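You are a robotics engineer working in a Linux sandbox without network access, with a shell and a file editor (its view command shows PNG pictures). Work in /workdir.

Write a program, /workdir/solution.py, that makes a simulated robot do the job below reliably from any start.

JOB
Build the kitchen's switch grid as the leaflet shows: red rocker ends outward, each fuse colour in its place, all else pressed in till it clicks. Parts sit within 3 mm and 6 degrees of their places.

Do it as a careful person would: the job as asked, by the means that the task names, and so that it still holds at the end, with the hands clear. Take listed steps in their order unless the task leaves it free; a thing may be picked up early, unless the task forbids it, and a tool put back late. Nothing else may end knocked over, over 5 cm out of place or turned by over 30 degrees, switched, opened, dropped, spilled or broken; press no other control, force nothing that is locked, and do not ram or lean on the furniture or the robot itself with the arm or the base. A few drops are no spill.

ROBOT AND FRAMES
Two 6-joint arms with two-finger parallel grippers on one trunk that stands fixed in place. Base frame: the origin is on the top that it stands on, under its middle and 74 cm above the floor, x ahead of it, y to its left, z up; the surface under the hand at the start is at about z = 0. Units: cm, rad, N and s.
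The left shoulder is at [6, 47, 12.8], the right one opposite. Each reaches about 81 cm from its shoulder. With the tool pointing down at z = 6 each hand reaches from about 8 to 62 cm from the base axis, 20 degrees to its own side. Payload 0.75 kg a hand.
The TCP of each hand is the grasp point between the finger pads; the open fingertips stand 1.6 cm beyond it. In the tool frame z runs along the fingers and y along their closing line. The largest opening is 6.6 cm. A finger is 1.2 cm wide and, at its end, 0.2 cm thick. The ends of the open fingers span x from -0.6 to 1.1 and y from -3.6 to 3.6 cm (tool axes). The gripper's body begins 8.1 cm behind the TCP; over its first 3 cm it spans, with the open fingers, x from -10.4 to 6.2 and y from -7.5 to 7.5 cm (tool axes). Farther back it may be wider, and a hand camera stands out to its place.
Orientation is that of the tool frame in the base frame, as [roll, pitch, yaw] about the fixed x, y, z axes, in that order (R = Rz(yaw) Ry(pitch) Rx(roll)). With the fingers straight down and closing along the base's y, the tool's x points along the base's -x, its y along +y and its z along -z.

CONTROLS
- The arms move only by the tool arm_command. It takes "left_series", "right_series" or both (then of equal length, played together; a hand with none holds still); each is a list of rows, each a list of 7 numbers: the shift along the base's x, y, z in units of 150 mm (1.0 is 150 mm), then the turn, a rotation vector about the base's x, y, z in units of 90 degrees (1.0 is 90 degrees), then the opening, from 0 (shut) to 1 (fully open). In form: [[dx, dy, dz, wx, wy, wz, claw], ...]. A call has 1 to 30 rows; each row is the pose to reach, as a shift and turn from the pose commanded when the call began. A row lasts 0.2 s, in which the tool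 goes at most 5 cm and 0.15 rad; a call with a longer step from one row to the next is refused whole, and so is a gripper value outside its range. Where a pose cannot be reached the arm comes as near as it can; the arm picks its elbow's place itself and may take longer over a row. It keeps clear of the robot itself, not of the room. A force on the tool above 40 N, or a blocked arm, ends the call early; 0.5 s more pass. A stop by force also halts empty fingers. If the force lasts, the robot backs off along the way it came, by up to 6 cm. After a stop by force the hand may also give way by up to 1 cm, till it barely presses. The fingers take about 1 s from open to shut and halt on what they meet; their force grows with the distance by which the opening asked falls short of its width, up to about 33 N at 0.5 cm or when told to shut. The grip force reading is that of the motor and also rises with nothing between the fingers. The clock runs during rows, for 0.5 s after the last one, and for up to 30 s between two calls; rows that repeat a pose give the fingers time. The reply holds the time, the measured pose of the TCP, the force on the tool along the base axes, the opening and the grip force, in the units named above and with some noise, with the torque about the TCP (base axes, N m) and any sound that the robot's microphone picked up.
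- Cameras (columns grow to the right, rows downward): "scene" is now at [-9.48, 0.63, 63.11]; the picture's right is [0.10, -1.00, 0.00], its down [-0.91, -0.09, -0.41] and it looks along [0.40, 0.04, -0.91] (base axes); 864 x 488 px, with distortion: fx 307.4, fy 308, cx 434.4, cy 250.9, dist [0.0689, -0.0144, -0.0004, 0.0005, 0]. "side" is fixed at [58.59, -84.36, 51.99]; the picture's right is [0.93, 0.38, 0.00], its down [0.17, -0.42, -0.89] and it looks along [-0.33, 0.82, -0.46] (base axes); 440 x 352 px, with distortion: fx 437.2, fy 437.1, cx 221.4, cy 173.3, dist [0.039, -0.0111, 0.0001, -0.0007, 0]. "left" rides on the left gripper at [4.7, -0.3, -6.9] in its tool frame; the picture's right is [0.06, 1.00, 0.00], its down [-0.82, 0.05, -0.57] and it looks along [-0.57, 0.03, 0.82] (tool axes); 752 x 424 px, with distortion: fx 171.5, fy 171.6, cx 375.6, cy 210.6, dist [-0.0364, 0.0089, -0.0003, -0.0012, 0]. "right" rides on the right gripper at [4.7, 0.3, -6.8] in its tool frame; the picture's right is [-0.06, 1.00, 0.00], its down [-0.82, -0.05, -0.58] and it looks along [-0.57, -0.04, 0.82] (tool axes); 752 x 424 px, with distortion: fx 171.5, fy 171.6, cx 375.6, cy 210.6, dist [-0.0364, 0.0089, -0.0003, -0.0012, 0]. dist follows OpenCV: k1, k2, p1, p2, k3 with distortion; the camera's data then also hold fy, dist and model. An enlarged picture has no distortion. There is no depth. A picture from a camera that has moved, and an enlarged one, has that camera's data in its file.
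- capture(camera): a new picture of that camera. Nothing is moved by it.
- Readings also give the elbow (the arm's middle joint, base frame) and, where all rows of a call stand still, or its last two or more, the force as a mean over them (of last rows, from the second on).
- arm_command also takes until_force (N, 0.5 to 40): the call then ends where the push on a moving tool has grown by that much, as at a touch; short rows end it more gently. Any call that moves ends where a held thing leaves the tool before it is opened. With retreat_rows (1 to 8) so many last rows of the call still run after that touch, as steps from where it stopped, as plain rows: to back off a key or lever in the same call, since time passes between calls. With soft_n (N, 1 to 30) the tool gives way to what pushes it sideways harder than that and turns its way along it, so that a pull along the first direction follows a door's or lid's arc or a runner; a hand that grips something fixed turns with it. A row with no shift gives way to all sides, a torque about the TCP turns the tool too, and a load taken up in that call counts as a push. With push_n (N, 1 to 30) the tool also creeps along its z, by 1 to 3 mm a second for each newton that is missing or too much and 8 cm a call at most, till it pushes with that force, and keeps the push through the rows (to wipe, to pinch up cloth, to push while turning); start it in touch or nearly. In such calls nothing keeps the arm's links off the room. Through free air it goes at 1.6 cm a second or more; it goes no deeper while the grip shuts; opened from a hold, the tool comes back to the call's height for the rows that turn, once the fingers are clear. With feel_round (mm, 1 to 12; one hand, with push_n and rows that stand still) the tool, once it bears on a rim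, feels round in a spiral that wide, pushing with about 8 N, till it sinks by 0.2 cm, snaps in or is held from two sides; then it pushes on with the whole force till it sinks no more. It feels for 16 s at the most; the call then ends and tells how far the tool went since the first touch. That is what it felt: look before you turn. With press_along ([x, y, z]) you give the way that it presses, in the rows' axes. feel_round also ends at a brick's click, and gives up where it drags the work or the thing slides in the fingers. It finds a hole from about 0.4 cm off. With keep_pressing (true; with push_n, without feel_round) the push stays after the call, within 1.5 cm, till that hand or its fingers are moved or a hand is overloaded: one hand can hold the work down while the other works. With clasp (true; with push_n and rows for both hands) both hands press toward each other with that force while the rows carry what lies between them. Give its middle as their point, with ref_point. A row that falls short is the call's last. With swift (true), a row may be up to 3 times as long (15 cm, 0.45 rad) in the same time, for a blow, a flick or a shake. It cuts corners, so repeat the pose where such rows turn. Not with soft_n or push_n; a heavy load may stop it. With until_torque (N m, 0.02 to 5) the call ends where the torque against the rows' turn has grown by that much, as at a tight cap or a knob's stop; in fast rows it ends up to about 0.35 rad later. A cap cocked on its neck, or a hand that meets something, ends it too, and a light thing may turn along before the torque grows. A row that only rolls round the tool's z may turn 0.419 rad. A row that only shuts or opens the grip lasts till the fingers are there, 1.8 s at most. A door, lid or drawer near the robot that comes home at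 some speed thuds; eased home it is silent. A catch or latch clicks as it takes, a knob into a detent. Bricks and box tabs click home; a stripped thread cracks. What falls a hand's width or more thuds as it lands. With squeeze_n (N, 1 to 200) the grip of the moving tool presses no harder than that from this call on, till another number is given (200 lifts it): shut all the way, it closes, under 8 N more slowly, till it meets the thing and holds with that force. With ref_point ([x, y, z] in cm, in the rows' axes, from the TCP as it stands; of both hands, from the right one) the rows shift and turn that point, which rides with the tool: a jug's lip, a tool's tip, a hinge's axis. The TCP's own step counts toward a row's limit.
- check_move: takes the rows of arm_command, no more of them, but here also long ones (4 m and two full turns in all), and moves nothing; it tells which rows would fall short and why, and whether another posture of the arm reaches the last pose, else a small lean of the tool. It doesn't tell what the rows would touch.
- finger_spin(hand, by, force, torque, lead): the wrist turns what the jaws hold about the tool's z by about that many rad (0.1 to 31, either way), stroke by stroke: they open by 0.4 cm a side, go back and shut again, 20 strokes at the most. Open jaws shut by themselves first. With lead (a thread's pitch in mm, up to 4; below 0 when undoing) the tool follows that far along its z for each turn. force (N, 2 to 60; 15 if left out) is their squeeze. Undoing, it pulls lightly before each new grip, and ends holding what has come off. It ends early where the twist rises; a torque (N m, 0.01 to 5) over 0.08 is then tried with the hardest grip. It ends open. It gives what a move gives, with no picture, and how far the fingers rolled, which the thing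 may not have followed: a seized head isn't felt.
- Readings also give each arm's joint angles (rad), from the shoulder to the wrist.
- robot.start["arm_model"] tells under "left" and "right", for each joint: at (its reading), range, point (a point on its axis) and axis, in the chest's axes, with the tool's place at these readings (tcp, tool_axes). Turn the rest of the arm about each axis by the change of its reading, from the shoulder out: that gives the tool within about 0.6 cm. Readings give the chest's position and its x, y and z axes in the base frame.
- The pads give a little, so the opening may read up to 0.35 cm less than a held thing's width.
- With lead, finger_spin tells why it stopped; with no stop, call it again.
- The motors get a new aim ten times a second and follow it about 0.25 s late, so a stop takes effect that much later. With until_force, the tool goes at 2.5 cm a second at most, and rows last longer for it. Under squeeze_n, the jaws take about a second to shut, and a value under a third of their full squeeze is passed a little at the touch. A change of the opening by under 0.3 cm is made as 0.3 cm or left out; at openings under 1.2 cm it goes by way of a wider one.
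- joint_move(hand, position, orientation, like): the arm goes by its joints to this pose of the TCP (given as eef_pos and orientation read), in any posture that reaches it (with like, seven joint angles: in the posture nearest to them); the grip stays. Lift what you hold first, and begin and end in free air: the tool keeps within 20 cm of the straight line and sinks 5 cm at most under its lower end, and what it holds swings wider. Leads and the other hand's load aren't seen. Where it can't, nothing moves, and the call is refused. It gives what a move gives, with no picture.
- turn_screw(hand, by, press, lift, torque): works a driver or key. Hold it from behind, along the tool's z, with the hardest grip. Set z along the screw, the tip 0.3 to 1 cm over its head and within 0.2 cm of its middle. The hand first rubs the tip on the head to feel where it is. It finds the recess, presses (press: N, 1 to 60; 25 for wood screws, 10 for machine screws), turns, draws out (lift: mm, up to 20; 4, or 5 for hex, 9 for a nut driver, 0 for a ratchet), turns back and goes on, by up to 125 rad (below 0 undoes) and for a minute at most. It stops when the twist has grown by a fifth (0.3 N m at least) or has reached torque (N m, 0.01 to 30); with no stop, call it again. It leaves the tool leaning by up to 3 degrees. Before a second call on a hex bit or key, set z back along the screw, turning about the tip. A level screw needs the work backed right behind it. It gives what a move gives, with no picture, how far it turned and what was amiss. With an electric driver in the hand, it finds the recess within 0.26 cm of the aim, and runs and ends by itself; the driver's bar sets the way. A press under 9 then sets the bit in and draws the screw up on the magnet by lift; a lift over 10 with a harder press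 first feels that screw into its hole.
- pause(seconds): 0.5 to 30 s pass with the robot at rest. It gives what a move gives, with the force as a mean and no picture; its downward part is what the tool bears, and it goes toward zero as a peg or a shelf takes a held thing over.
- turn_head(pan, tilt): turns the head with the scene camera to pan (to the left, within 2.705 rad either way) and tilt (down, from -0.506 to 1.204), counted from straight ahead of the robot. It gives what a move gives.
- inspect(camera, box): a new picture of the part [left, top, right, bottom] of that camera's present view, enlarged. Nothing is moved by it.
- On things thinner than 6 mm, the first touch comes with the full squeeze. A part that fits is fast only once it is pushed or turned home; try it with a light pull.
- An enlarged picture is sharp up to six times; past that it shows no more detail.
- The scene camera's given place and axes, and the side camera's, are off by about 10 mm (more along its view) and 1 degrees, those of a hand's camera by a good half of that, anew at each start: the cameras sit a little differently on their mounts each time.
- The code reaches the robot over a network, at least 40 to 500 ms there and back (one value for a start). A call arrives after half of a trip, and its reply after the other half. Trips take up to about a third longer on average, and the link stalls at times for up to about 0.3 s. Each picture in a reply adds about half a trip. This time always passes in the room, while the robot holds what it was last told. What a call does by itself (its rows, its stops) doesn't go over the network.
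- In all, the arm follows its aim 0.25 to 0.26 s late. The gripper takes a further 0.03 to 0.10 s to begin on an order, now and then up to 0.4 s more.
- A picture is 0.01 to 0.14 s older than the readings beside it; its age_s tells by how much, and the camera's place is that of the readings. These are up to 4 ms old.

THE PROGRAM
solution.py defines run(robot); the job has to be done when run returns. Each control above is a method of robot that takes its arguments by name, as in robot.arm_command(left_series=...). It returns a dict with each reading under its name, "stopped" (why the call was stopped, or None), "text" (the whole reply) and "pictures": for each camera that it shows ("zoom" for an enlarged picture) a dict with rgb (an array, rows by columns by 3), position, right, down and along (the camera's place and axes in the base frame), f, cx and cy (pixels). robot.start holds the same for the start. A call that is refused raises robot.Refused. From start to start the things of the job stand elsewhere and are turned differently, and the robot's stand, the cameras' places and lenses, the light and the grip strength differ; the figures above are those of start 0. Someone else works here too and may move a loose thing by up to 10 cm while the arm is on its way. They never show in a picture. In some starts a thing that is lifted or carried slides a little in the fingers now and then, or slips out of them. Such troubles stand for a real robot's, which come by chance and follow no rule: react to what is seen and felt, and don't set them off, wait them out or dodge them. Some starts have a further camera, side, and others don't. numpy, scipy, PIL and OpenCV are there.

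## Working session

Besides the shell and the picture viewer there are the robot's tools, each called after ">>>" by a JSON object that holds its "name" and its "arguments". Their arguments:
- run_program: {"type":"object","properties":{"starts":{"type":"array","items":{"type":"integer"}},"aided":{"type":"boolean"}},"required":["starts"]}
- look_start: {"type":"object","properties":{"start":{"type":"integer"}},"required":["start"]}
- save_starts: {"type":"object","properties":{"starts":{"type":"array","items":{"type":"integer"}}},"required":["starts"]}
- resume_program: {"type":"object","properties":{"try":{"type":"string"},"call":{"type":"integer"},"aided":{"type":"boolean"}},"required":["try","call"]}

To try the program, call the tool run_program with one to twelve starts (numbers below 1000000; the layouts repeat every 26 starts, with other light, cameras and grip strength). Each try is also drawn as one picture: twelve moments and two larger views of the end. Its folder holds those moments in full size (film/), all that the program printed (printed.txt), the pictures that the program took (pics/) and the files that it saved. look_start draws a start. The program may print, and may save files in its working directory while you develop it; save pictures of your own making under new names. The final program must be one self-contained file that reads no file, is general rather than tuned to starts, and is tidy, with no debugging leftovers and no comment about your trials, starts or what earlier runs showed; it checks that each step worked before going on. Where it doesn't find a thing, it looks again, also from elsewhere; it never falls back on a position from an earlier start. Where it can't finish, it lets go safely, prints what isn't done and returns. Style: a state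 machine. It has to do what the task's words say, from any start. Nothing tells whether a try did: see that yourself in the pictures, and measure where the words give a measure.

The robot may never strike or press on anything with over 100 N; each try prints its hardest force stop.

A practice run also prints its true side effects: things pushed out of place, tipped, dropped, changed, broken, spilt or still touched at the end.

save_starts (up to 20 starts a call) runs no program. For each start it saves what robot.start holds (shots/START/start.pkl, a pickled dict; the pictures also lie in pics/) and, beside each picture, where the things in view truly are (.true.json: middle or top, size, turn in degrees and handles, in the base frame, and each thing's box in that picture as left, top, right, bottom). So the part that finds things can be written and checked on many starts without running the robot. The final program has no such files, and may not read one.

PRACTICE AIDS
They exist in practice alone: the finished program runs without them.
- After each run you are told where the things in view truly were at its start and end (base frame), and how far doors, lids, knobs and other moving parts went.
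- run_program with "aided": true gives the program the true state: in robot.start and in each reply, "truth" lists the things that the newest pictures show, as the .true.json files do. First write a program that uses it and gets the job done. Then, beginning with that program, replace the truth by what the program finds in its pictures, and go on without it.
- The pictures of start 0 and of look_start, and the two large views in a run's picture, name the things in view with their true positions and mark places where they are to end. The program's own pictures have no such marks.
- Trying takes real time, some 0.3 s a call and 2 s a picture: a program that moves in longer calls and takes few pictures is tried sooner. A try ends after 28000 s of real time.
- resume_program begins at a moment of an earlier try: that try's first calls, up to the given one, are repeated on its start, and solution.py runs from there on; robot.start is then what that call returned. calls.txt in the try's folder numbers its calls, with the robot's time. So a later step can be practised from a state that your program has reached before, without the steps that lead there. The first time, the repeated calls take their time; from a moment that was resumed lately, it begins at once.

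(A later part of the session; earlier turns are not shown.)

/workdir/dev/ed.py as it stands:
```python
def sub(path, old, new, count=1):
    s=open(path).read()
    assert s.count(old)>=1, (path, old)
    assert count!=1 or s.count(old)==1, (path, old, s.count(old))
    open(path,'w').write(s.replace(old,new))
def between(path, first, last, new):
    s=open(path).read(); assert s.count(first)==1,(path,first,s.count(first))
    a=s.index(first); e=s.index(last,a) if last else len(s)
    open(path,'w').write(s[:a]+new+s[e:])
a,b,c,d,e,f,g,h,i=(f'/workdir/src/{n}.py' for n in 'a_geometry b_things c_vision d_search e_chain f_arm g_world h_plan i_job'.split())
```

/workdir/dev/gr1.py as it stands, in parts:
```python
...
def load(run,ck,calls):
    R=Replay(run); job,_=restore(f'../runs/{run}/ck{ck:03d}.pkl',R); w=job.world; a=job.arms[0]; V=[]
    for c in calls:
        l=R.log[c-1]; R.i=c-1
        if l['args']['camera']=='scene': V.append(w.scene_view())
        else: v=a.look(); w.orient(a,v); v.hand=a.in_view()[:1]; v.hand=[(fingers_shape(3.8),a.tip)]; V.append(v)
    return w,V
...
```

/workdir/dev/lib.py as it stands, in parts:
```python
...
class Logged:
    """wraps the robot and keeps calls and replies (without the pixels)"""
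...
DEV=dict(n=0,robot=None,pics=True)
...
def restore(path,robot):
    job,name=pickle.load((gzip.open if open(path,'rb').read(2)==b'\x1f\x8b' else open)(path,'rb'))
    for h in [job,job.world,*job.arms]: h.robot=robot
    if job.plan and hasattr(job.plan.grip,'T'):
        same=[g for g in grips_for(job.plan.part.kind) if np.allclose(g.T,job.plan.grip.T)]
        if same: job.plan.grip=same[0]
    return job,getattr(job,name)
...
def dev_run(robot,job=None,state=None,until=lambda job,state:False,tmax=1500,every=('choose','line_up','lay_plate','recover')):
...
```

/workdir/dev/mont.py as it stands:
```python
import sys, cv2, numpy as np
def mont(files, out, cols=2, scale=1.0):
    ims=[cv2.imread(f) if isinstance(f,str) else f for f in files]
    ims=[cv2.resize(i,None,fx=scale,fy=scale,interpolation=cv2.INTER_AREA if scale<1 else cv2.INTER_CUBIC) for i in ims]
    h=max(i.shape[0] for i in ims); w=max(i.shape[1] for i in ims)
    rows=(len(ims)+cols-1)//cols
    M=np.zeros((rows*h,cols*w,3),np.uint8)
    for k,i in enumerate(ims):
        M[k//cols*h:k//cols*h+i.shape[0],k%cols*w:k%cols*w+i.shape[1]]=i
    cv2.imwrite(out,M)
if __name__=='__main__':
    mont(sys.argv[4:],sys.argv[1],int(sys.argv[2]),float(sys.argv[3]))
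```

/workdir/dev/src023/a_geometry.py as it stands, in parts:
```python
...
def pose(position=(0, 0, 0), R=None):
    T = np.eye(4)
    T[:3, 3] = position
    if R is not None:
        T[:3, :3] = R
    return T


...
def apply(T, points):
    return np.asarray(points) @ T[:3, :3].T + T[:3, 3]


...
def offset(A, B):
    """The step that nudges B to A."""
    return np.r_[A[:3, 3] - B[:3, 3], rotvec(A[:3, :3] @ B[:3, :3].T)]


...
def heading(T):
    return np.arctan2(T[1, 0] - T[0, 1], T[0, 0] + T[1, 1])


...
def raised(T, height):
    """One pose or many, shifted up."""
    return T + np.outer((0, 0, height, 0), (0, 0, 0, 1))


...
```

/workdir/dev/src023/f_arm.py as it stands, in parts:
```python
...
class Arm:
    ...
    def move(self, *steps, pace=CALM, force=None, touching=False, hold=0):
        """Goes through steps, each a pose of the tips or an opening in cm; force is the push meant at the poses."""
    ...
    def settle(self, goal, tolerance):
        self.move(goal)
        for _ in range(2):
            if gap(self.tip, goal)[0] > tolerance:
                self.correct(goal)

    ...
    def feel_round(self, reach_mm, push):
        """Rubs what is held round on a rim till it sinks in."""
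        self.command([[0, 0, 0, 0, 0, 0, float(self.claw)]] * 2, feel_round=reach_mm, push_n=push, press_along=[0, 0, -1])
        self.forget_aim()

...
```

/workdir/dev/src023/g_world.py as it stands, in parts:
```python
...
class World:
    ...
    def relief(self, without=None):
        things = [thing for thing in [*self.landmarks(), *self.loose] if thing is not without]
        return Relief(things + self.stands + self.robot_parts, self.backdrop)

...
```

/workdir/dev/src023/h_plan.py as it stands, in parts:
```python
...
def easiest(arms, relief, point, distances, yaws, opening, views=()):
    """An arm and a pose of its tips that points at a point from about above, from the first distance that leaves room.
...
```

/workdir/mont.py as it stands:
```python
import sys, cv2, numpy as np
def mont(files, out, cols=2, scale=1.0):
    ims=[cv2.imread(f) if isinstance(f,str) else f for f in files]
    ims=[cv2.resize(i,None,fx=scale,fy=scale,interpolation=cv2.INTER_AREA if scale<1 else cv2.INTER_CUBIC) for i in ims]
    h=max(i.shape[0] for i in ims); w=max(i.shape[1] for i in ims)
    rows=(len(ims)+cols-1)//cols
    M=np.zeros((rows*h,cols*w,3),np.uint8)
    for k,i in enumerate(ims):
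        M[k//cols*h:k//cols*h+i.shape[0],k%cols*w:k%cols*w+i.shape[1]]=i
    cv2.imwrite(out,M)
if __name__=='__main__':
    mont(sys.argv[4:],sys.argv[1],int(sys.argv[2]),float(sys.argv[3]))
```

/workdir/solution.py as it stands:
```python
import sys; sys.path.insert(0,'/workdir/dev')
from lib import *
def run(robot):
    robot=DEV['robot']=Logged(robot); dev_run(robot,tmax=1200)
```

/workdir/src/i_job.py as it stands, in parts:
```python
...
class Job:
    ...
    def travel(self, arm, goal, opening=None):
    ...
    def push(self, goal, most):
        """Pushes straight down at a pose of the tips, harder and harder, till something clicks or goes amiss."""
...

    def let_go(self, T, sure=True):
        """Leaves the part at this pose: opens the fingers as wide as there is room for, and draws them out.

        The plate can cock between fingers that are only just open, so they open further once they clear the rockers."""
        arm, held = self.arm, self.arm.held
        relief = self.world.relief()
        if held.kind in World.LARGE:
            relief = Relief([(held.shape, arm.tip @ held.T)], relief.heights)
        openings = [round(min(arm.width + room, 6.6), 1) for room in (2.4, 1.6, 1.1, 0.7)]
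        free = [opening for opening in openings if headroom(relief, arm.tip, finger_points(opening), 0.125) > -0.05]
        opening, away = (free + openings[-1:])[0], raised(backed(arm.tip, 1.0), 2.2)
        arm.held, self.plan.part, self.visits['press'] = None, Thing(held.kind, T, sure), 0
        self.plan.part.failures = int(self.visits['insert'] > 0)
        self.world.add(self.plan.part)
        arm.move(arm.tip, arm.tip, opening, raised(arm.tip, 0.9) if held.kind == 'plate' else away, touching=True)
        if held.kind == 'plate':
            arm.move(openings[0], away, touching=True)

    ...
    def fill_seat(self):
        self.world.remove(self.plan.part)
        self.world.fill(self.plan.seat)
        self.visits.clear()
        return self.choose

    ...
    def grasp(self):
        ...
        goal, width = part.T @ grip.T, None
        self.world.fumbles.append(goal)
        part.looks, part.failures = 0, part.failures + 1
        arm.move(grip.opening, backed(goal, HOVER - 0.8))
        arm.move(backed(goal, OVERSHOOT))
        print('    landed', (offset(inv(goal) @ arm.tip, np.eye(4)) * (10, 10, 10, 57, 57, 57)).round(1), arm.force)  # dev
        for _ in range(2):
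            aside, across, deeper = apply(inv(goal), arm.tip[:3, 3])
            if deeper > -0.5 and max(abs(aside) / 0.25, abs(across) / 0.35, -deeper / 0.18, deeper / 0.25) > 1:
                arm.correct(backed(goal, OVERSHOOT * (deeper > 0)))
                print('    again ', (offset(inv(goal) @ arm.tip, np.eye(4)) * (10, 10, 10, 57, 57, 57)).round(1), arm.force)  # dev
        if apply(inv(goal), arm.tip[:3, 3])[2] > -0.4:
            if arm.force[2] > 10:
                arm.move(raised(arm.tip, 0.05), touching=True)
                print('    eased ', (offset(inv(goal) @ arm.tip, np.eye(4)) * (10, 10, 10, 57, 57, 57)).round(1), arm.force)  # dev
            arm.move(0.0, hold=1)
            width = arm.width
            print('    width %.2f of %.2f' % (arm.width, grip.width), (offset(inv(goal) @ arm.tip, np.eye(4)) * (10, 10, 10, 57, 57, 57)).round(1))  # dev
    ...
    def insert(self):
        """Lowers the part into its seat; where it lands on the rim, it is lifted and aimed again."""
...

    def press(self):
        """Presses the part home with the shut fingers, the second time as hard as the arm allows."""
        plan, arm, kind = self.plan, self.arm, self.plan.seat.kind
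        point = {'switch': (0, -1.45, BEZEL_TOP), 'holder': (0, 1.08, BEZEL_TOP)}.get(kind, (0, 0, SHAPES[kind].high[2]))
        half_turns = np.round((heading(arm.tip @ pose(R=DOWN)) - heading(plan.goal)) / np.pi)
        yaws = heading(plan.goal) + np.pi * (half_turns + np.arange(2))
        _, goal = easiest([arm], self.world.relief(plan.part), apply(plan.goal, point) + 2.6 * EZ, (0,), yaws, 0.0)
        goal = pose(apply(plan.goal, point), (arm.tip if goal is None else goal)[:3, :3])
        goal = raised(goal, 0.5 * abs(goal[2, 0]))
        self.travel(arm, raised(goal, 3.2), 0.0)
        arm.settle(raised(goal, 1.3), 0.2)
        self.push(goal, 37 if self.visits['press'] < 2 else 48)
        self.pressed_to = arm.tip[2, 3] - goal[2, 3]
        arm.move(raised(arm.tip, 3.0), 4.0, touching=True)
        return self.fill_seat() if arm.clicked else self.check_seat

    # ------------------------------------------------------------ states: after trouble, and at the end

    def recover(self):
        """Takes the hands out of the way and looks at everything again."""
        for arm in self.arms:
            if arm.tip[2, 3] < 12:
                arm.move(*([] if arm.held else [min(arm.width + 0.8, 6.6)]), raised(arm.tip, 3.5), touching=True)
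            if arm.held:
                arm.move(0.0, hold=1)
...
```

```bash
cd /workdir && grep -n -B8 -A3 "passed its limit" runs/023_start105/printed.txt | cut -c1-190; cat dev/res78.py; sed -n '/def restore/,/^def [a-z_]*(/p;/def dev_run/,/^def [a-z_]*(/p;/def checkpoint/,/^def [a-z_]*(/p' dev/lib.py; ls runs/023_start125/*.pkl | tail -12 | tr '\n' ' '; for r in 019_start73 019_start76 022_start115 023_start104; do echo; echo $r; grep -A12 "\] lay_plate" runs/$r/printed.txt | grep -E "^\[|seat sup" | head -5; done
```

```text
418-    peck 0.5 [ 1.  -2.3 -0.7] [-1.8 -5.   3.3]
419-    peck 0.95 [ 1.6 -2.  -1. ] [ 0.9  3.7 14.4]
420-    peck 0.5 [ 0.9  0.8 -4.4] [2.1 2.  3.1]
421-    peck 0.95 [ 0.9  1.  -6.7] [ 0.3 -0.1  3.8]
422-[294 407s cpu63] push_home
423-    push 7 [ 0.6  0.1  5.   0.5 -0.1  0.2] [1.8 3.4 9.3] 2.44
424-    push 14 [ 0.6  0.2  3.9  0.5 -0.2 -0.2] [-3.1 -6.9 17.4] 2.44
425-    push 21 [ 0.9  0.   2.8  0.2 -0.1 -0.1] [-2.7 -6.8 24. ] 2.44
426:   TEXT heard: snap | stops so far: 1, the hardest at 40 N | stopped in row 2 (right hand): the force on the tool passed its limit at 40 N (the readings are from after the stop); the com
427-[299 413s cpu64] choose
428-[299 413s cpu64] approach
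429-  PLAN right holder [ 30.6 -14.2   3. ] tilt 0 w2.5 slant 14 -> 14 seat [33.3  5.6  6.4] cost 1.4
import sys; sys.path.insert(0,'/workdir/dev')
from lib import *
def run(robot):
    robot=DEV['robot']=Logged(robot); robot.base=65
    job,state=restore('/workdir/runs/019_start78/ck065.pkl',robot); job.pressed_to=None
    dev_run(robot,job,state,until=lambda job,state: job.world.open_seats()[0].kind!='grommet',tmax=400)
def checkpoint(job,state,robot):
    hs=[job,job.world,*job.arms]
    for h in hs: h.robot=None
    with gzip.open('ck%03d.pkl'%robot.count,'wb',1) as f: pickle.dump((job,state.__name__),f)
    for h in hs: h.robot=robot
def restore(path,robot):
def restore(path,robot):
    job,name=pickle.load((gzip.open if open(path,'rb').read(2)==b'\x1f\x8b' else open)(path,'rb'))
    for h in [job,job.world,*job.arms]: h.robot=robot
    if job.plan and hasattr(job.plan.grip,'T'):
        same=[g for g in grips_for(job.plan.part.kind) if np.allclose(g.T,job.plan.grip.T)]
        if same: job.plan.grip=same[0]
    return job,getattr(job,name)
NAME={'switch module':'switch','fuse holder':'holder','cable grommet':'grommet','fuse carrier':'fuse'}
class Pics:
    def __init__(s,pics): s.pics=list(pics)
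    def inspect(s,**k): return {'pictures':{'zoom':s.pics.pop(0)}}
def cached(n):
def dev_run(robot,job=None,state=None,until=lambda job,state:False,tmax=1500,every=('choose','line_up','lay_plate','recover')):
    cv2.setNumThreads(1); t0=robot.t
    try:
        if job is None: job=Job(robot); state=job.begin
        while state and robot.t-t0<tmax and DEV.get('bugs',0)<4 and not until(job,state):
            print(f'[{robot.count} {robot.t:.0f}s cpu{time.process_time():.0f}] {state.__name__}')
            if state.__name__ in every: checkpoint(job,state,robot)
            state=job.step(state)
        if not state: job.finish()
    finally: robot.save(); print(' \n'*900)
    return job
runs/023_start125/ck523.pkl runs/023_start125/ck535.pkl runs/023_start125/ck545.pkl runs/023_start125/ck554.pkl runs/023_start125/ck564.pkl runs/023_start125/ck573.pkl runs/023_start125/ck584.pkl runs/023_start125/ck594.pkl runs/023_start125/ck605.pkl runs/023_start125/ck615.pkl runs/023_start125/ck626.pkl runs/023_start125/log.pkl 
019_start73
[556 689s cpu93] lay_plate
[558 694s cpu93] check_seat
    seat sup 0.33 q1.01 [-0.7 -0.7  9.2 -0.3 -0.  -0.2]
[559 694s cpu94] choose
[559 694s cpu94] look_closer

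019_start76
[444 542s cpu82] lay_plate
[450 549s cpu82] check_seat
    seat sup 0.39 q0.92 [-0.  -0.4  9.1  0.  -0.2 -0.1]
[451 549s cpu82] choose
[451 549s cpu83] look_closer

022_start115
[449 587s cpu130] lay_plate
[451 592s cpu130] check_seat
    seat sup 0.42 q1.09 [ 0.5 -0.1 10.5 -0.  -0.4  0. ]
[452 592s cpu130] choose
[452 592s cpu130] look_closer

023_start104
[455 773s cpu100] lay_plate
[458 779s cpu100] check_seat
    seat sup 0.49 q1.14 [-2.1  0.   9.  -0.5  0.6 -0.2]
[459 779s cpu100] choose
[459 779s cpu100] look_closer
```

```bash
cd /workdir && python - <<'E'
import sys; sys.path.insert(0,'dev')
from ed import *
sub(i,'''            if deeper > -0.5 and max(abs(aside) / 0.25, abs(across) / 0.35, -deeper / 0.18, deeper / 0.25) > 1:
''','''            blocked = deeper < -0.5 and arm.force[2] > 5
            if not blocked and max(abs(aside) / 0.25, abs(across) / 0.35, -deeper / 0.18, deeper / 0.25) > 1:
''')
between(i,'    def press(self):','    # ------------------------------------------------------------ states: after trouble','''    def rub(self):
        """Rubs the plate, which has stayed on the bezels, round with the shut fingers till it sinks over them."""
        arm, goal = self.arm, self.poise(self.plan.seat.depth)
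        arm.move(goal, force=-2.0 * EZ, pace=arm.SLOW)
        print('    touch', (offset(arm.tip, goal) * (10, 10, 10, 57, 57, 57)).round(1), arm.force)  # dev
        arm.feel_round(4, 8)
        print('    felt', (offset(arm.tip, goal) * (10, 10, 10, 57, 57, 57)).round(1), arm.force)  # dev
        arm.move(raised(arm.tip, 3.0), 4.0, touching=True)
        return self.check_seat

    def press(self):
        """Presses the part home with the shut fingers, the second time as hard as the arm allows."""
        arm, goal = self.arm, self.poise(0.0)
        self.push(goal, 37 if self.visits['press'] < 2 else 48)
        self.pressed_to = arm.tip[2, 3] - goal[2, 3]
        arm.move(raised(arm.tip, 3.0), 4.0, touching=True)
        return self.fill_seat() if arm.clicked else self.check_seat

''')
sub(i,'''    def let_go(self, T, sure=True):''','''    def poise(self, height):
        """Brings the shut fingers over a part that is this high over its goal; returns the pose in which they touch it."""
        plan, arm, kind = self.plan, self.arm, self.plan.seat.kind
        point = {'switch': (0, -1.45, BEZEL_TOP), 'holder': (0, 1.08, BEZEL_TOP)}.get(kind, (0, 0, SHAPES[kind].high[2]))
        point = apply(plan.goal, point) + height * EZ
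        half_turns = np.round((heading(arm.tip @ pose(R=DOWN)) - heading(plan.goal)) / np.pi)
        yaws = heading(plan.goal) + np.pi * (half_turns + np.arange(2))
        _, goal = easiest([arm], self.world.relief(plan.part), point + 2.6 * EZ, (0,), yaws, 0.0)
        goal = pose(point, (arm.tip if goal is None else goal)[:3, :3])
        goal = raised(goal, 0.5 * abs(goal[2, 0]))
        self.travel(arm, raised(goal, 3.2), 0.0)
        arm.settle(raised(goal, 1.3), 0.2)
        return goal

    def let_go(self, T, sure=True):''')
E
cat > dev/res_rub.py <<'E'
import sys; sys.path.insert(0,'/workdir/dev')
from lib import *
CASES={'023_start125':(545,779),'023_start104':(459,779),'022_start115':(452,592),'019_start76':(451,549),'019_start73':(559,694)}
def run(robot):
    def near(name):
        log=pickle.load(open(f'/workdir/runs/{name}/log.pkl','rb'))['log'][:CASES[name][0]]
        r=next(l['reply'] for l in log[::-1] if 'right_eef_pos' in l['reply'])
        return np.abs(np.array(r['right_eef_pos'])-robot.start['right_eef_pos']).sum()+np.abs(np.array(r['left_eef_pos'])-robot.start['left_eef_pos']).sum()
    name=min(CASES,key=near); n=CASES[name][0]; print(name,near(name))
    robot=DEV['robot']=Logged(robot); robot.base=n
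    job,state=restore(f'/workdir/runs/{name}/ck{n}.pkl',robot); job.pressed_to=None
    dev_run(robot,job,job.rub,until=lambda job,state: state.__name__ in('choose','recover'),tmax=200)
E
cp dev/res_rub.py solution.py; sed -n 1,60p dev/lib.py | cut -c1-200; sed -n 543,547p runs/023_start125/calls.txt | cut -c1-150; sed -n 62,67p runs/019_start78/calls.txt | cut -c1-100; head -3 runs/020_start78/calls.txt | cut -c1-100
```

```text
"""loads src/*.py into one namespace for experiments"""
import gzip,glob,sys,os,json,pickle,time
sys.path.insert(0,'/workdir/dev')
for _f in sorted(glob.glob(os.environ.get('SRC','/workdir/src')+'/*.py')):
    exec(compile(open(_f).read(),_f,'exec'),globals())
from mont import mont
def campose(p): return pose(p['position'],Rotation.from_matrix(np.array([p['right'],p['down'],p['along']]).T).as_matrix())
def toolpose(s,h): return pose(s[h+'_eef_pos'],Rotation.from_euler('xyz',s[h+'_orientation']).as_matrix())
def views(run,tags=None):
    d=pickle.load(open(f'/workdir/runs/{run}/log.pkl','rb')); out=[]
    cast={c:colour_cast(p['rgb']) for c,p in d['start']['pictures'].items()}
    for i,l in enumerate(d['log']):
        if l['name']=='inspect' and (tags is None or l['tag'] in tags):
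            p=l['reply']['pictures']['zoom']; c=l['args']['camera']; v=View(p,campose(p),cast[c]); v.cam=c; v.tag=l['tag']; v.state=l['state']; v.n=i; v.read=v.T.copy(); out.append(v)
    return d['start'],out
def truth(n):
    out={}
    for f in glob.glob(f'/workdir/shots/{n}/pics/*.true.json'):
        for t in json.load(open(f))['things']: out[(t['name'],*t['centre'])]=t
    return list(out.values())
def draw(v,placed,others=(),scale=1,crop=None,im=None,col=(255,0,255)):
    if im is None: im=cv2.resize(v.rgb[:,:,::-1],None,fx=scale,fy=scale,interpolation=cv2.INTER_CUBIC)
    if not placed: return im
    uv=(v.pixels(Outline(v,placed,others,5000).points)+0.5)*scale-0.5
    for u in uv: cv2.circle(im,tuple((u*16).astype(int).tolist()),10,col,-1,cv2.LINE_AA,4)
    if crop and len(uv): im=cv2.getRectSubPix(im,crop,tuple(((uv.min(0)+uv.max(0))/2).tolist()))
    return im
def bundle(build,par,vs,free,reaches=(5,3,3,2),prior=0.3):
    """vs: list of [view,T,extra]; build(par,extra)->Shape.  Views sharing the same list object for T share the pose."""
    par=dict(par); p0=dict(par); nf=len(free)
    keys=[]; [keys.append(id(x[1])) for x in vs if id(x[1]) not in keys]
    for reach in reaches:
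        M=[]
        for v,Tb,ex in vs:
            T=Tb[0]; S=build(par,ex); o=Outline(v,[(S,T)],(),3000); found,across,worth=o.search(v,np.eye(4),reach); P=apply(inv(T),o.points)
            raw=lambda Sh: np.array([[s.corners[a],s.corners[b]] for s in Sh.solids for a,b,_,_ in s.edges])
            E=raw(S); L=E[:,1]-E[:,0]; t=(((P[:,None]-E[None,:,0])*L).sum(2)/(L*L).sum(1).clip(1e-9)).clip(0,1)
            e=np.linalg.norm(E[None,:,0]+t[...,None]*L-P[:,None],axis=2).argmin(1); t=t[np.arange(len(P)),e][:,None]; D=[]
            for k in free:
                q=dict(par); q[k]+=1e-3; dE=(raw(build(q,ex))-E)/1e-3; D.append(dE[e,0]*(1-t)+dE[e,1]*t)
            planes=across@v.T[:3,:2].T-((found-v.centre)/v.f*across).sum(1)[:,None]*v.T[:3,2]
            M.append((P,np.array(D).reshape(nf,len(P),3),planes,worth))
        x=np.zeros(nf)
        for it in range(4):
            H=np.eye(nf+6*len(keys))*1e-3; b=np.zeros(len(H)); R=[]; done=set()
            for (v,Tb,ex),(P,D,planes,worth) in zip(vs,M):
                T=Tb[0]; j=keys.index(id(Tb)); W=apply(T,P+np.tensordot(x,D,1)); eye=v.T[:3,3]
                G=planes*(v.f/((W-eye)@v.T[:3,2]))[:,None]; r=-(G*(W-eye)).sum(1)
                J=np.c_[((D@T[:3,:3].T)*G).sum(2).T,G,np.cross(W-T[:3,3],G)]
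                w=worth/(1+(r/max(0.6,reach/(1.2+it)))**2)**2
                ix=np.r_[:nf,nf+6*j:nf+6*j+6]; H[np.ix_(ix,ix)]+=J.T@(J*w[:,None]); b[ix]+=J.T@(w*r); R.append(float((worth*np.exp(-r*r/2)).mean()))
                if len(Tb)>1 and j not in done:
                    done.add(j); s=slice(nf+6*j,nf+6*j+6); I=np.diag(1/np.square(Tb[2])); H[s,s]+=I; b[s]+=I@offset(Tb[1],T)
            H[:nf,:nf]+=np.eye(nf)/prior**2; b[:nf]+=(np.array([p0[k]-par[k] for k in free])-x)/prior**2
            d=np.linalg.solve(H,b); x+=d[:nf]; done=set()
            for v,Tb,ex in vs:
                j=keys.index(id(Tb))
                if j not in done: Tb[0]=nudged(Tb[0],d[nf+6*j:nf+6*j+6]); done.add(j)
        for k,dx in zip(free,x): par[k]+=dx
    sd=np.sqrt(np.diag(np.linalg.inv(H)))[:nf]
543 777.5 s arm_command
544 778.9 s arm_command
545 779.1 s inspect
546 781.8 s arm_command
547 782.0 s inspect
62 92.6 s arm_command
63 93.4 s arm_command
64 94.8 s arm_command
65 94.9 s inspect
66 98.0 s arm_command
67 98.2 s inspect
1 1.9 s arm_command
2 3.7 s arm_command
3 4.8 s turn_head
```

>>> {"name": "resume_program", "arguments": {"try": "023_start125", "call": 545, "aided": true}}

```text
start 125: the program ran to its end; ended at 814 s after 14 calls; force stops 0; side effects: none; picture: runs/024_start125/film.png
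truly, at the start (base frame, cm): switch housing middle [35.6, -2.1, 3.4], turned 3.0 degrees; fuse carrier middle [36.9, -14.7, 0.9], turned -70.0 degrees; fuse carrier middle [15.7, -26.4, 0.6], turned 4.0 degrees; fuse carrier middle [15.1, -18.7, 0.6], turned -154.0 degrees; fuse carrier middle [25.9, -43.3, 0.6], turned 46.0 degrees; cable grommet middle [23.1, 14.8, 2.0], turned -163.0 degrees; cable grommet middle [46.3, 8.9, 0.8], turned 77.0 degrees; grid frame middle [40.5, 24.5, 2.5], turned -90.0 degrees; switch module middle [22.8, 29.6, 2.4], turned -150.0 degrees; fuse holder middle [28.7, -17.1, 2.4], turned -123.0 degrees; switch module middle [23.4, 38.1, 1.2], turned -90.0 degrees; fuse holder middle [46.3, -14.2, 1.7], turned 90.0 degrees; switch module middle [35.8, 37.9, 1.6], turned 90.0 degrees; fuse holder middle [41.2, -16.5, 2.4], turned -2.0 degrees; switch module middle [31.8, 11.4, 1.9], turned -80.0 degrees; fuse holder middle [36.6, -40.7, 1.9], turned -79.0 degrees
truly, at the end (base frame, cm): switch housing middle [35.5, -2.1, 3.4], turned 3.0 degrees; fuse carrier middle [31.5, -5.5, 6.8], turned -177.0 degrees; fuse carrier middle [34.3, -5.3, 6.8], turned -177.0 degrees; fuse carrier middle [37.1, -5.2, 6.8], turned 3.0 degrees; fuse carrier middle [39.9, -5.0, 6.8], turned 3.0 degrees; cable grommet middle [32.1, -2.3, 2.2], turned -113.0 degrees; cable grommet middle [38.9, -1.9, 2.2], turned 126.0 degrees; grid frame middle [35.5, -2.1, 6.0], turned 3.0 degrees; switch module middle [31.2, 0.7, 6.0], turned 2.0 degrees; fuse holder middle [31.5, -5.4, 5.8], turned -177.0 degrees; switch module middle [39.6, 1.2, 6.0], turned 3.0 degrees; fuse holder middle [39.9, -5.0, 5.8], turned 3.0 degrees; switch module middle [34.0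, 0.9, 6.0], turned 3.0 degrees; fuse holder middle [34.3, -5.3, 5.8], turned -177.0 degrees; switch module middle [36.8, 1.1, 6.0], turned 3.0 degrees; fuse holder middle [37.1, -5.1, 5.8], turned -177.0 degrees
 2 (right hand): it sank and bears again, or is held from two sides; the commanded pose is now the measured one
    felt [-2.  -1.4 -6.5  0.2  0.   0. ] [-0.1  0.1  3.5]
[551 804s cpu3] check_seat
    orient right  blur 4 tries 0 sup 0.44 n 298 [ 0.2 -0.2  0.3  2.  -0.1 -1.2]
    orient right housing blur 2 tries 5 sup 0.30 n 51 [-0.6 -0.6 -0.1 -0.5 -0.2  3.5]
    housing [ 0.5  0.9  0.   0.  -0.  -0.1]
    seat sup 0.51 q1.17 [-0.6 -0.   1.7 -0.4  0.1  0.2]
[552 804s cpu4] press
    push 7 [-1.  -1.1  2.  -0.2 -0.  -0. ] [ 0.1  1.  19. ] 0.0
    push 14 [-1.  -1.1  1.8 -0.2  0.1 -0. ] [-2.7 -5.3 22.4] 0.0
   TEXT heard: snap
    push 21 [-1.2 -1.4  1.  -0.2  0.2 -0. ] [-1.7 -3.1 34. ] 0.0
```

>>> {"name": "resume_program", "arguments": {"try": "023_start104", "call": 459, "aided": true}}

```text
start 104: the program ran to its end; ended at 809 s after 14 calls; force stops 1, the hardest at 40 N; side effects: none; picture: runs/025_start104/film.png
truly, at the start (base frame, cm): switch housing middle [25.8, -1.3, 3.4], turned 114.0 degrees; fuse carrier middle [42.9, -37.5, 3.0], turned 156.0 degrees; fuse carrier middle [47.6, -16.1, 3.0], turned 25.0 degrees; fuse carrier middle [24.6, -14.0, 0.9], turned -180.0 degrees; fuse carrier middle [16.3, -28.3, 0.6], turned -70.0 degrees; cable grommet middle [27.5, 26.1, 2.0], turned -87.0 degrees; cable grommet middle [18.9, 20.4, 1.3], turned -88.0 degrees; grid frame middle [39.3, 26.7, 2.5], turned -86.0 degrees; switch module middle [28.1, 36.1, 2.4], turned -21.0 degrees; fuse holder middle [27.5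, -14.6, 1.8], turned 90.0 degrees; switch module middle [45.3, 13.8, 1.9], turned -98.0 degrees; fuse holder middle [29.4, -24.8, 3.0], turned -90.0 degrees; switch module middle [21.3, 36.9, 2.4], turned -25.0 degrees; fuse holder middle [27.4, -29.5, 2.4], turned -96.0 degrees; switch module middle [25.8, 20.2, 2.4], turned 5.0 degrees; fuse holder middle [29.7, -40.5, 1.8], turned -90.0 degrees
truly, at the end (base frame, cm): switch housing middle [25.7, -1.4, 3.4], turned 114.0 degrees; fuse carrier middle [30.3, -4.0, 6.8], turned -66.0 degrees; fuse carrier middle [29.1, -1.5, 6.8], turned 113.0 degrees; fuse carrier middle [28.0, 1.1, 6.8], turned -67.0 degrees; fuse carrier middle [26.9, 3.7, 6.8], turned -66.0 degrees; cable grommet middle [24.4, 1.7, 2.2], turned -107.0 degrees; cable grommet middle [27.1, -4.5, 2.2], turned -93.0 degrees; grid frame middle [25.7, -1.4, 6.0], turned 114.0 degrees; switch module middle [23.5, -3.9, 6.0], turned 114.0 degrees; fuse holder middle [30.3, -4.0, 5.8], turned -67.0 degrees; switch module middle [21.2, 1.2, 6.0], turned 114.0 degrees; fuse holder middle [28.0, 1.1, 5.8], turned -67.0 degrees; switch module middle [24.6, -6.5, 6.0], turned 114.0 degrees; fuse holder middle [26.9, 3.7, 5.8], turned -66.0 degrees; switch module middle [22.3, -1.4, 6.0], turned 114.0 degrees; fuse holder middle [29.1, -1.5, 5.8], turned -67.0 degrees
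right  blur 4 tries 0 sup 0.76 n 125 [-1.  -0.6  1.2  0.5  1.2  0.2]
    orient right housing blur 2 tries 4 sup 0.48 n 61 [  0.1  -0.2  -0.    0.6   0.1 -12.3]
    housing [-0.5  0.1 -0.  -0.  -0.   0.6]
    seat sup 0.58 q1.22 [ 0.3  0.6  1.9 -0.1  0.7 -0.4]
[466 797s cpu4] press
    push 7 [-0.4 -2.8  2.5  0.  -0.2  0.1] [ 0.1  0.3 15.6] 0.0
    push 14 [-0.3 -2.8  2.5  0.  -0.2  0. ] [-2.8 -8.4 17.9] 0.0
    push 21 [-0.4 -2.8  2.3 -0.3  0.   0. ] [-3.7 -9.3 25.8] 0.0
   TEXT heard: snap | stops so far: 1, the hardest at 40 N | stopped in row 2 (right hand): the force on the tool passed its limit at 40 N (the readings are from after the stop); the commanded pose is now the measured one
```

>>> {"name": "resume_program", "arguments": {"try": "022_start115", "call": 452, "aided": true}}

```text
start 115: the program ran to its end; ended at 627 s after 15 calls; force stops 0; side effects: none; picture: runs/026_start115/film.png
truly, at the start (base frame, cm): switch housing middle [23.9, -0.9, 3.4], turned -174.0 degrees; fuse carrier middle [23.8, -30.2, 3.0], turned -90.0 degrees; fuse carrier middle [46.3, -10.5, 0.6], turned -31.0 degrees; fuse carrier middle [21.1, -36.8, 3.0], turned -157.0 degrees; fuse carrier middle [27.1, -44.9, 0.6], turned 50.0 degrees; cable grommet middle [21.4, 33.0, 2.0], turned -127.0 degrees; cable grommet middle [39.2, 37.1, 1.3], turned 173.0 degrees; grid frame middle [40.5, 24.5, 2.5], turned -90.0 degrees; switch module middle [28.4, 35.6, 2.4], turned -145.0 degrees; fuse holder middle [30.0, -16.4, 2.4], turned 161.0 degrees; switch module middle [29.2, 27.2, 3.2], turned -90.0 degrees; fuse holder middle [29.4, -24.8, 3.0], turned -90.0 degrees; switch module middle [39.7, 11.4, 1.7], turned -90.0 degrees; fuse holder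 middle [19.0, -29.6, 1.2], turned 2.0 degrees; switch module middle [22.6, 16.6, 2.4], turned -21.0 degrees; fuse holder middle [42.2, -14.6, 2.0], turned 98.0 degrees
truly, at the end (base frame, cm): switch housing middle [23.9, -1.0, 3.4], turned -174.0 degrees; fuse carrier middle [22.2, 2.0, 6.8], turned -174.0 degrees; fuse carrier middle [24.9, 2.2, 6.8], turned -175.0 degrees; fuse carrier middle [27.8, 2.5, 6.8], turned 6.0 degrees; fuse carrier middle [19.4, 1.6, 6.8], turned -174.0 degrees; cable grommet middle [27.3, -0.6, 2.2], turned -98.0 degrees; cable grommet middle [20.5, -1.3, 2.2], turned -32.0 degrees; grid frame middle [23.9, -1.0, 6.0], turned -174.0 degrees; switch module middle [25.6, -3.9, 6.0], turned -174.0 degrees; fuse holder middle [27.7, 2.5, 5.8], turned 6.0 degrees; switch module middle [20.0, -4.5, 6.0], turned -174.0 degrees; fuse holder middle [25.0, 2.3, 5.8], turned -175.0 degrees; switch module middle [28.4, -3.7, 6.0], turned -174.0 degrees; fuse holder middle [19.4, 1.7, 5.8], turned -174.0 degrees; switch module middle [22.8, -4.2, 6.0], turned -174.0 degrees; fuse holder middle [22.2, 2.0, 5.8], turned -174.0 degrees
000000000007
[452 592s cpu2] rub
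    touch [-0.2 -1.1 -3.3 -0.3  0.1 -0.1] [0.9 0.6 2.1]
   TEXT the right tool went since the first touch: [-0.1, -0.32, 0.0]
    felt [-1.1 -3.5 -6.9  0.6 -0.5 -0.1] [2.6 8.2 8.5]
[459 619s cpu2] check_seat
    orient right  blur 4 tries 0 sup 0.69 n 271 [-0.8 -0.3  0.3  1.  -0.3  2.9]
    orient right housing blur 2 tries 0 sup 0.49 n 49 [ 0.  -0.5 -0.  -0.3 -0.4 -5.8]
    seat sup 0.58 q1.22 [-0.9 -0.1  1.7  0.1  0.1  0.4]
[460 619s cpu2] press
    push 7 [-1.1 -1.9  1.9 -0.4  0.2  0.2] [-0.3  0.2 17.3] 0.0
    push 14 [-0.9 -1.7  1.8 -0.3  0.1  0.2] [-2.6 -2.2 20.2] 0.0
   TEXT heard: snap
    push 21 [-0.8 -2.   0.8 -0.5  0.2  0.2] [-3.8 -7.  27.9] 0.0
```

>>> {"name": "resume_program", "arguments": {"try": "019_start76", "call": 451, "aided": true}}

```text
start 76: the program ran to its end; ended at 574 s after 14 calls; force stops 2, the hardest at 40 N; side effects: none; picture: runs/027_start76/film.png
truly, at the start (base frame, cm): switch housing middle [36.7, 8.3, 3.4], turned -91.0 degrees; fuse carrier middle [23.6, -1.4, 0.6], turned 45.0 degrees; fuse carrier middle [15.1, -18.2, 0.6], turned -176.0 degrees; fuse carrier middle [35.3, -2.9, 0.6], turned -105.0 degrees; fuse carrier middle [28.3, -2.6, 0.6], turned -101.0 degrees; cable grommet middle [41.3, 44.8, 2.0], turned -70.0 degrees; cable grommet middle [29.9, 23.9, 2.0], turned 114.0 degrees; grid frame middle [40.5, 34.5, 2.5], turned -90.0 degrees; switch module middle [24.8, 25.6, 2.4], turned 148.0 degrees; fuse holder middle [29.4, -9.4, 3.0], turned -90.0 degrees; switch module middle [20.0, 35.2, 2.1], turned -173.0 degrees; fuse holder middle [17.1, -27.8, 1.8], turned -170.0 degrees; switch module middle [21.5, 45.7, 2.4], turned 90.0 degrees; fuse holder middle [29.4, -20.2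, 3.0], turned -90.0 degrees; switch module middle [35.9, 21.5, 2.0], turned -71.0 degrees; fuse holder middle [29.4, -25.6, 3.0], turned -90.0 degrees
truly, at the end (base frame, cm): switch housing middle [36.5, 8.1, 3.4], turned -91.0 degrees; fuse carrier middle [33.4, 6.8, 6.8], turned 89.0 degrees; fuse carrier middle [33.4, 9.6, 6.8], turned 89.0 degrees; fuse carrier middle [33.5, 12.4, 6.8], turned -91.0 degrees; fuse carrier middle [33.3, 4.0, 6.8], turned -91.0 degrees; cable grommet middle [36.6, 11.5, 2.2], turned -131.0 degrees; cable grommet middle [36.4, 4.7, 2.2], turned 96.0 degrees; grid frame middle [36.5, 8.1, 6.0], turned -91.0 degrees; switch module middle [39.6, 9.4, 6.0], turned -91.0 degrees; fuse holder middle [33.4, 6.8, 5.8], turned -91.0 degrees; switch module middle [39.5, 3.8, 6.0], turned -91.0 degrees; fuse holder middle [33.3, 4.0, 5.8], turned 88.0 degrees; switch module middle [39.7, 12.2, 6.0], turned -91.0 degrees; fuse holder middle [33.5, 12.4, 5.8], turned 89.0 degrees; switch module middle [39.6, 6.6, 6.0], turned -91.0 degrees; fuse holder middle [33.4, 9.6, 5.8], turned -91.0 degrees
n row 2 (right hand): it sank and bears again, or is held from two sides; the commanded pose is now the measured one
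    felt [-1.5 -5.3 -6.7  0.3  0.1  0.1] [-0.7  1.   1.6]
[456 564s cpu2] check_seat
    orient right  blur 4 tries 0 sup 0.41 n 278 [ 0.7 -0.1  0.8  1.4  0.2 -0.5]
    orient right housing blur 2 tries 0 sup 0.42 n 44 [ 1.2  1.6 -0.1  0.4 -0.8  3.9]
    seat sup 0.53 q1.10 [-0.7 -1.   2.  -1.7  0.6  0.1]
[457 564s cpu3] press
    push 7 [-0.9 -1.1  1.9  0.2  0.2 -0.2] [ 2.1  2.3 14.4] 0.0
    push 14 [-1.1 -1.1  1.4 -0.2  0.2  0.3] [-2.  -1.2 18.3] 0.0
   TEXT heard: snap | stops so far: 2, the hardest at 40 N
    push 21 [-1.4 -1.5  0.7 -0.4  0.4 -0. ] [ 4.3  6.  31. ] 0.0
```

```bash
cd /workdir; for r in runs/02[4-7]_*; do echo $r; grep -v "orient\|^ *$" $r/printed.txt | cut -c1-260; done
```

```text
runs/024_start125
023_start125 0.11999999999999963
[545 779s cpu3] rub
    touch [ 0.1 -0.8  0.9 -0.1  0.2  0. ] [1.9 1.  7.9]
   TEXT the right tool went since the first touch: [-0.19, -0.05, -0.75] | stopped in row 2 (right hand): it sank and bears again, or is held from two sides; the commanded pose is now the measured one
    felt [-2.  -1.4 -6.5  0.2  0.   0. ] [-0.1  0.1  3.5]
[551 804s cpu3] check_seat
    housing [ 0.5  0.9  0.   0.  -0.  -0.1]
    seat sup 0.51 q1.17 [-0.6 -0.   1.7 -0.4  0.1  0.2]
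[552 804s cpu4] press
    push 7 [-1.  -1.1  2.  -0.2 -0.  -0. ] [ 0.1  1.  19. ] 0.0
    push 14 [-1.  -1.1  1.8 -0.2  0.1 -0. ] [-2.7 -5.3 22.4] 0.0
   TEXT heard: snap
    push 21 [-1.2 -1.4  1.  -0.2  0.2 -0. ] [-1.7 -3.1 34. ] 0.0
runs/025_start104
023_start104 0.06999999999999851
[459 780s cpu4] rub
    touch [-1.7 -0.3  0.9 -0.3  0.1  0.1] [ 0.1  0.4 12.1]
   TEXT the right tool went since the first touch: [0.11, 0.2, -0.74] | stopped in row 2 (right hand): it sank and bears again, or is held from two sides; the commanded pose is now the measured one
    felt [-0.6  1.7 -6.7 -0.5  0.4 -0.6] [0.4 0.4 2.8]
[465 797s cpu4] check_seat
    housing [-0.5  0.1 -0.  -0.  -0.   0.6]
    seat sup 0.58 q1.22 [ 0.3  0.6  1.9 -0.1  0.7 -0.4]
[466 797s cpu4] press
    push 7 [-0.4 -2.8  2.5  0.  -0.2  0.1] [ 0.1  0.3 15.6] 0.0
    push 14 [-0.3 -2.8  2.5  0.  -0.2  0. ] [-2.8 -8.4 17.9] 0.0
    push 21 [-0.4 -2.8  2.3 -0.3  0.   0. ] [-3.7 -9.3 25.8] 0.0
   TEXT heard: snap | stops so far: 1, the hardest at 40 N | stopped in row 2 (right hand): the force on the tool passed its limit at 40 N (the readings are from after the stop); the commanded pose is now the measured one
runs/026_start115
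022_start115 0.08000000000000007
[452 592s cpu2] rub
    touch [-0.2 -1.1 -3.3 -0.3  0.1 -0.1] [0.9 0.6 2.1]
   TEXT the right tool went since the first touch: [-0.1, -0.32, 0.0]
    felt [-1.1 -3.5 -6.9  0.6 -0.5 -0.1] [2.6 8.2 8.5]
[459 619s cpu2] check_seat
    seat sup 0.58 q1.22 [-0.9 -0.1  1.7  0.1  0.1  0.4]
[460 619s cpu2] press
    push 7 [-1.1 -1.9  1.9 -0.4  0.2  0.2] [-0.3  0.2 17.3] 0.0
    push 14 [-0.9 -1.7  1.8 -0.3  0.1  0.2] [-2.6 -2.2 20.2] 0.0
   TEXT heard: snap
    push 21 [-0.8 -2.   0.8 -0.5  0.2  0.2] [-3.8 -7.  27.9] 0.0
runs/027_start76
019_start76 0.09999999999999964
[451 549s cpu2] rub
    touch [-0.4 -0.4  0.9 -0.3 -0.  -0. ] [ 0.5 -1.2  4.9]
   TEXT the right tool went since the first touch: [-0.1, -0.49, -0.75] | stops so far: 2, the hardest at 40 N | stopped in row 2 (right hand): it sank and bears again, or is held from two sides; the commanded pose is now the measured one
    felt [-1.5 -5.3 -6.7  0.3  0.1  0.1] [-0.7  1.   1.6]
[456 564s cpu2] check_seat
    seat sup 0.53 q1.10 [-0.7 -1.   2.  -1.7  0.6  0.1]
[457 564s cpu3] press
    push 7 [-0.9 -1.1  1.9  0.2  0.2 -0.2] [ 2.1  2.3 14.4] 0.0
    push 14 [-1.1 -1.1  1.4 -0.2  0.2  0.3] [-2.  -1.2 18.3] 0.0
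   TEXT heard: snap | stops so far: 2, the hardest at 40 N
    push 21 [-1.4 -1.5  0.7 -0.4  0.4 -0. ] [ 4.3  6.  31. ] 0.0
```

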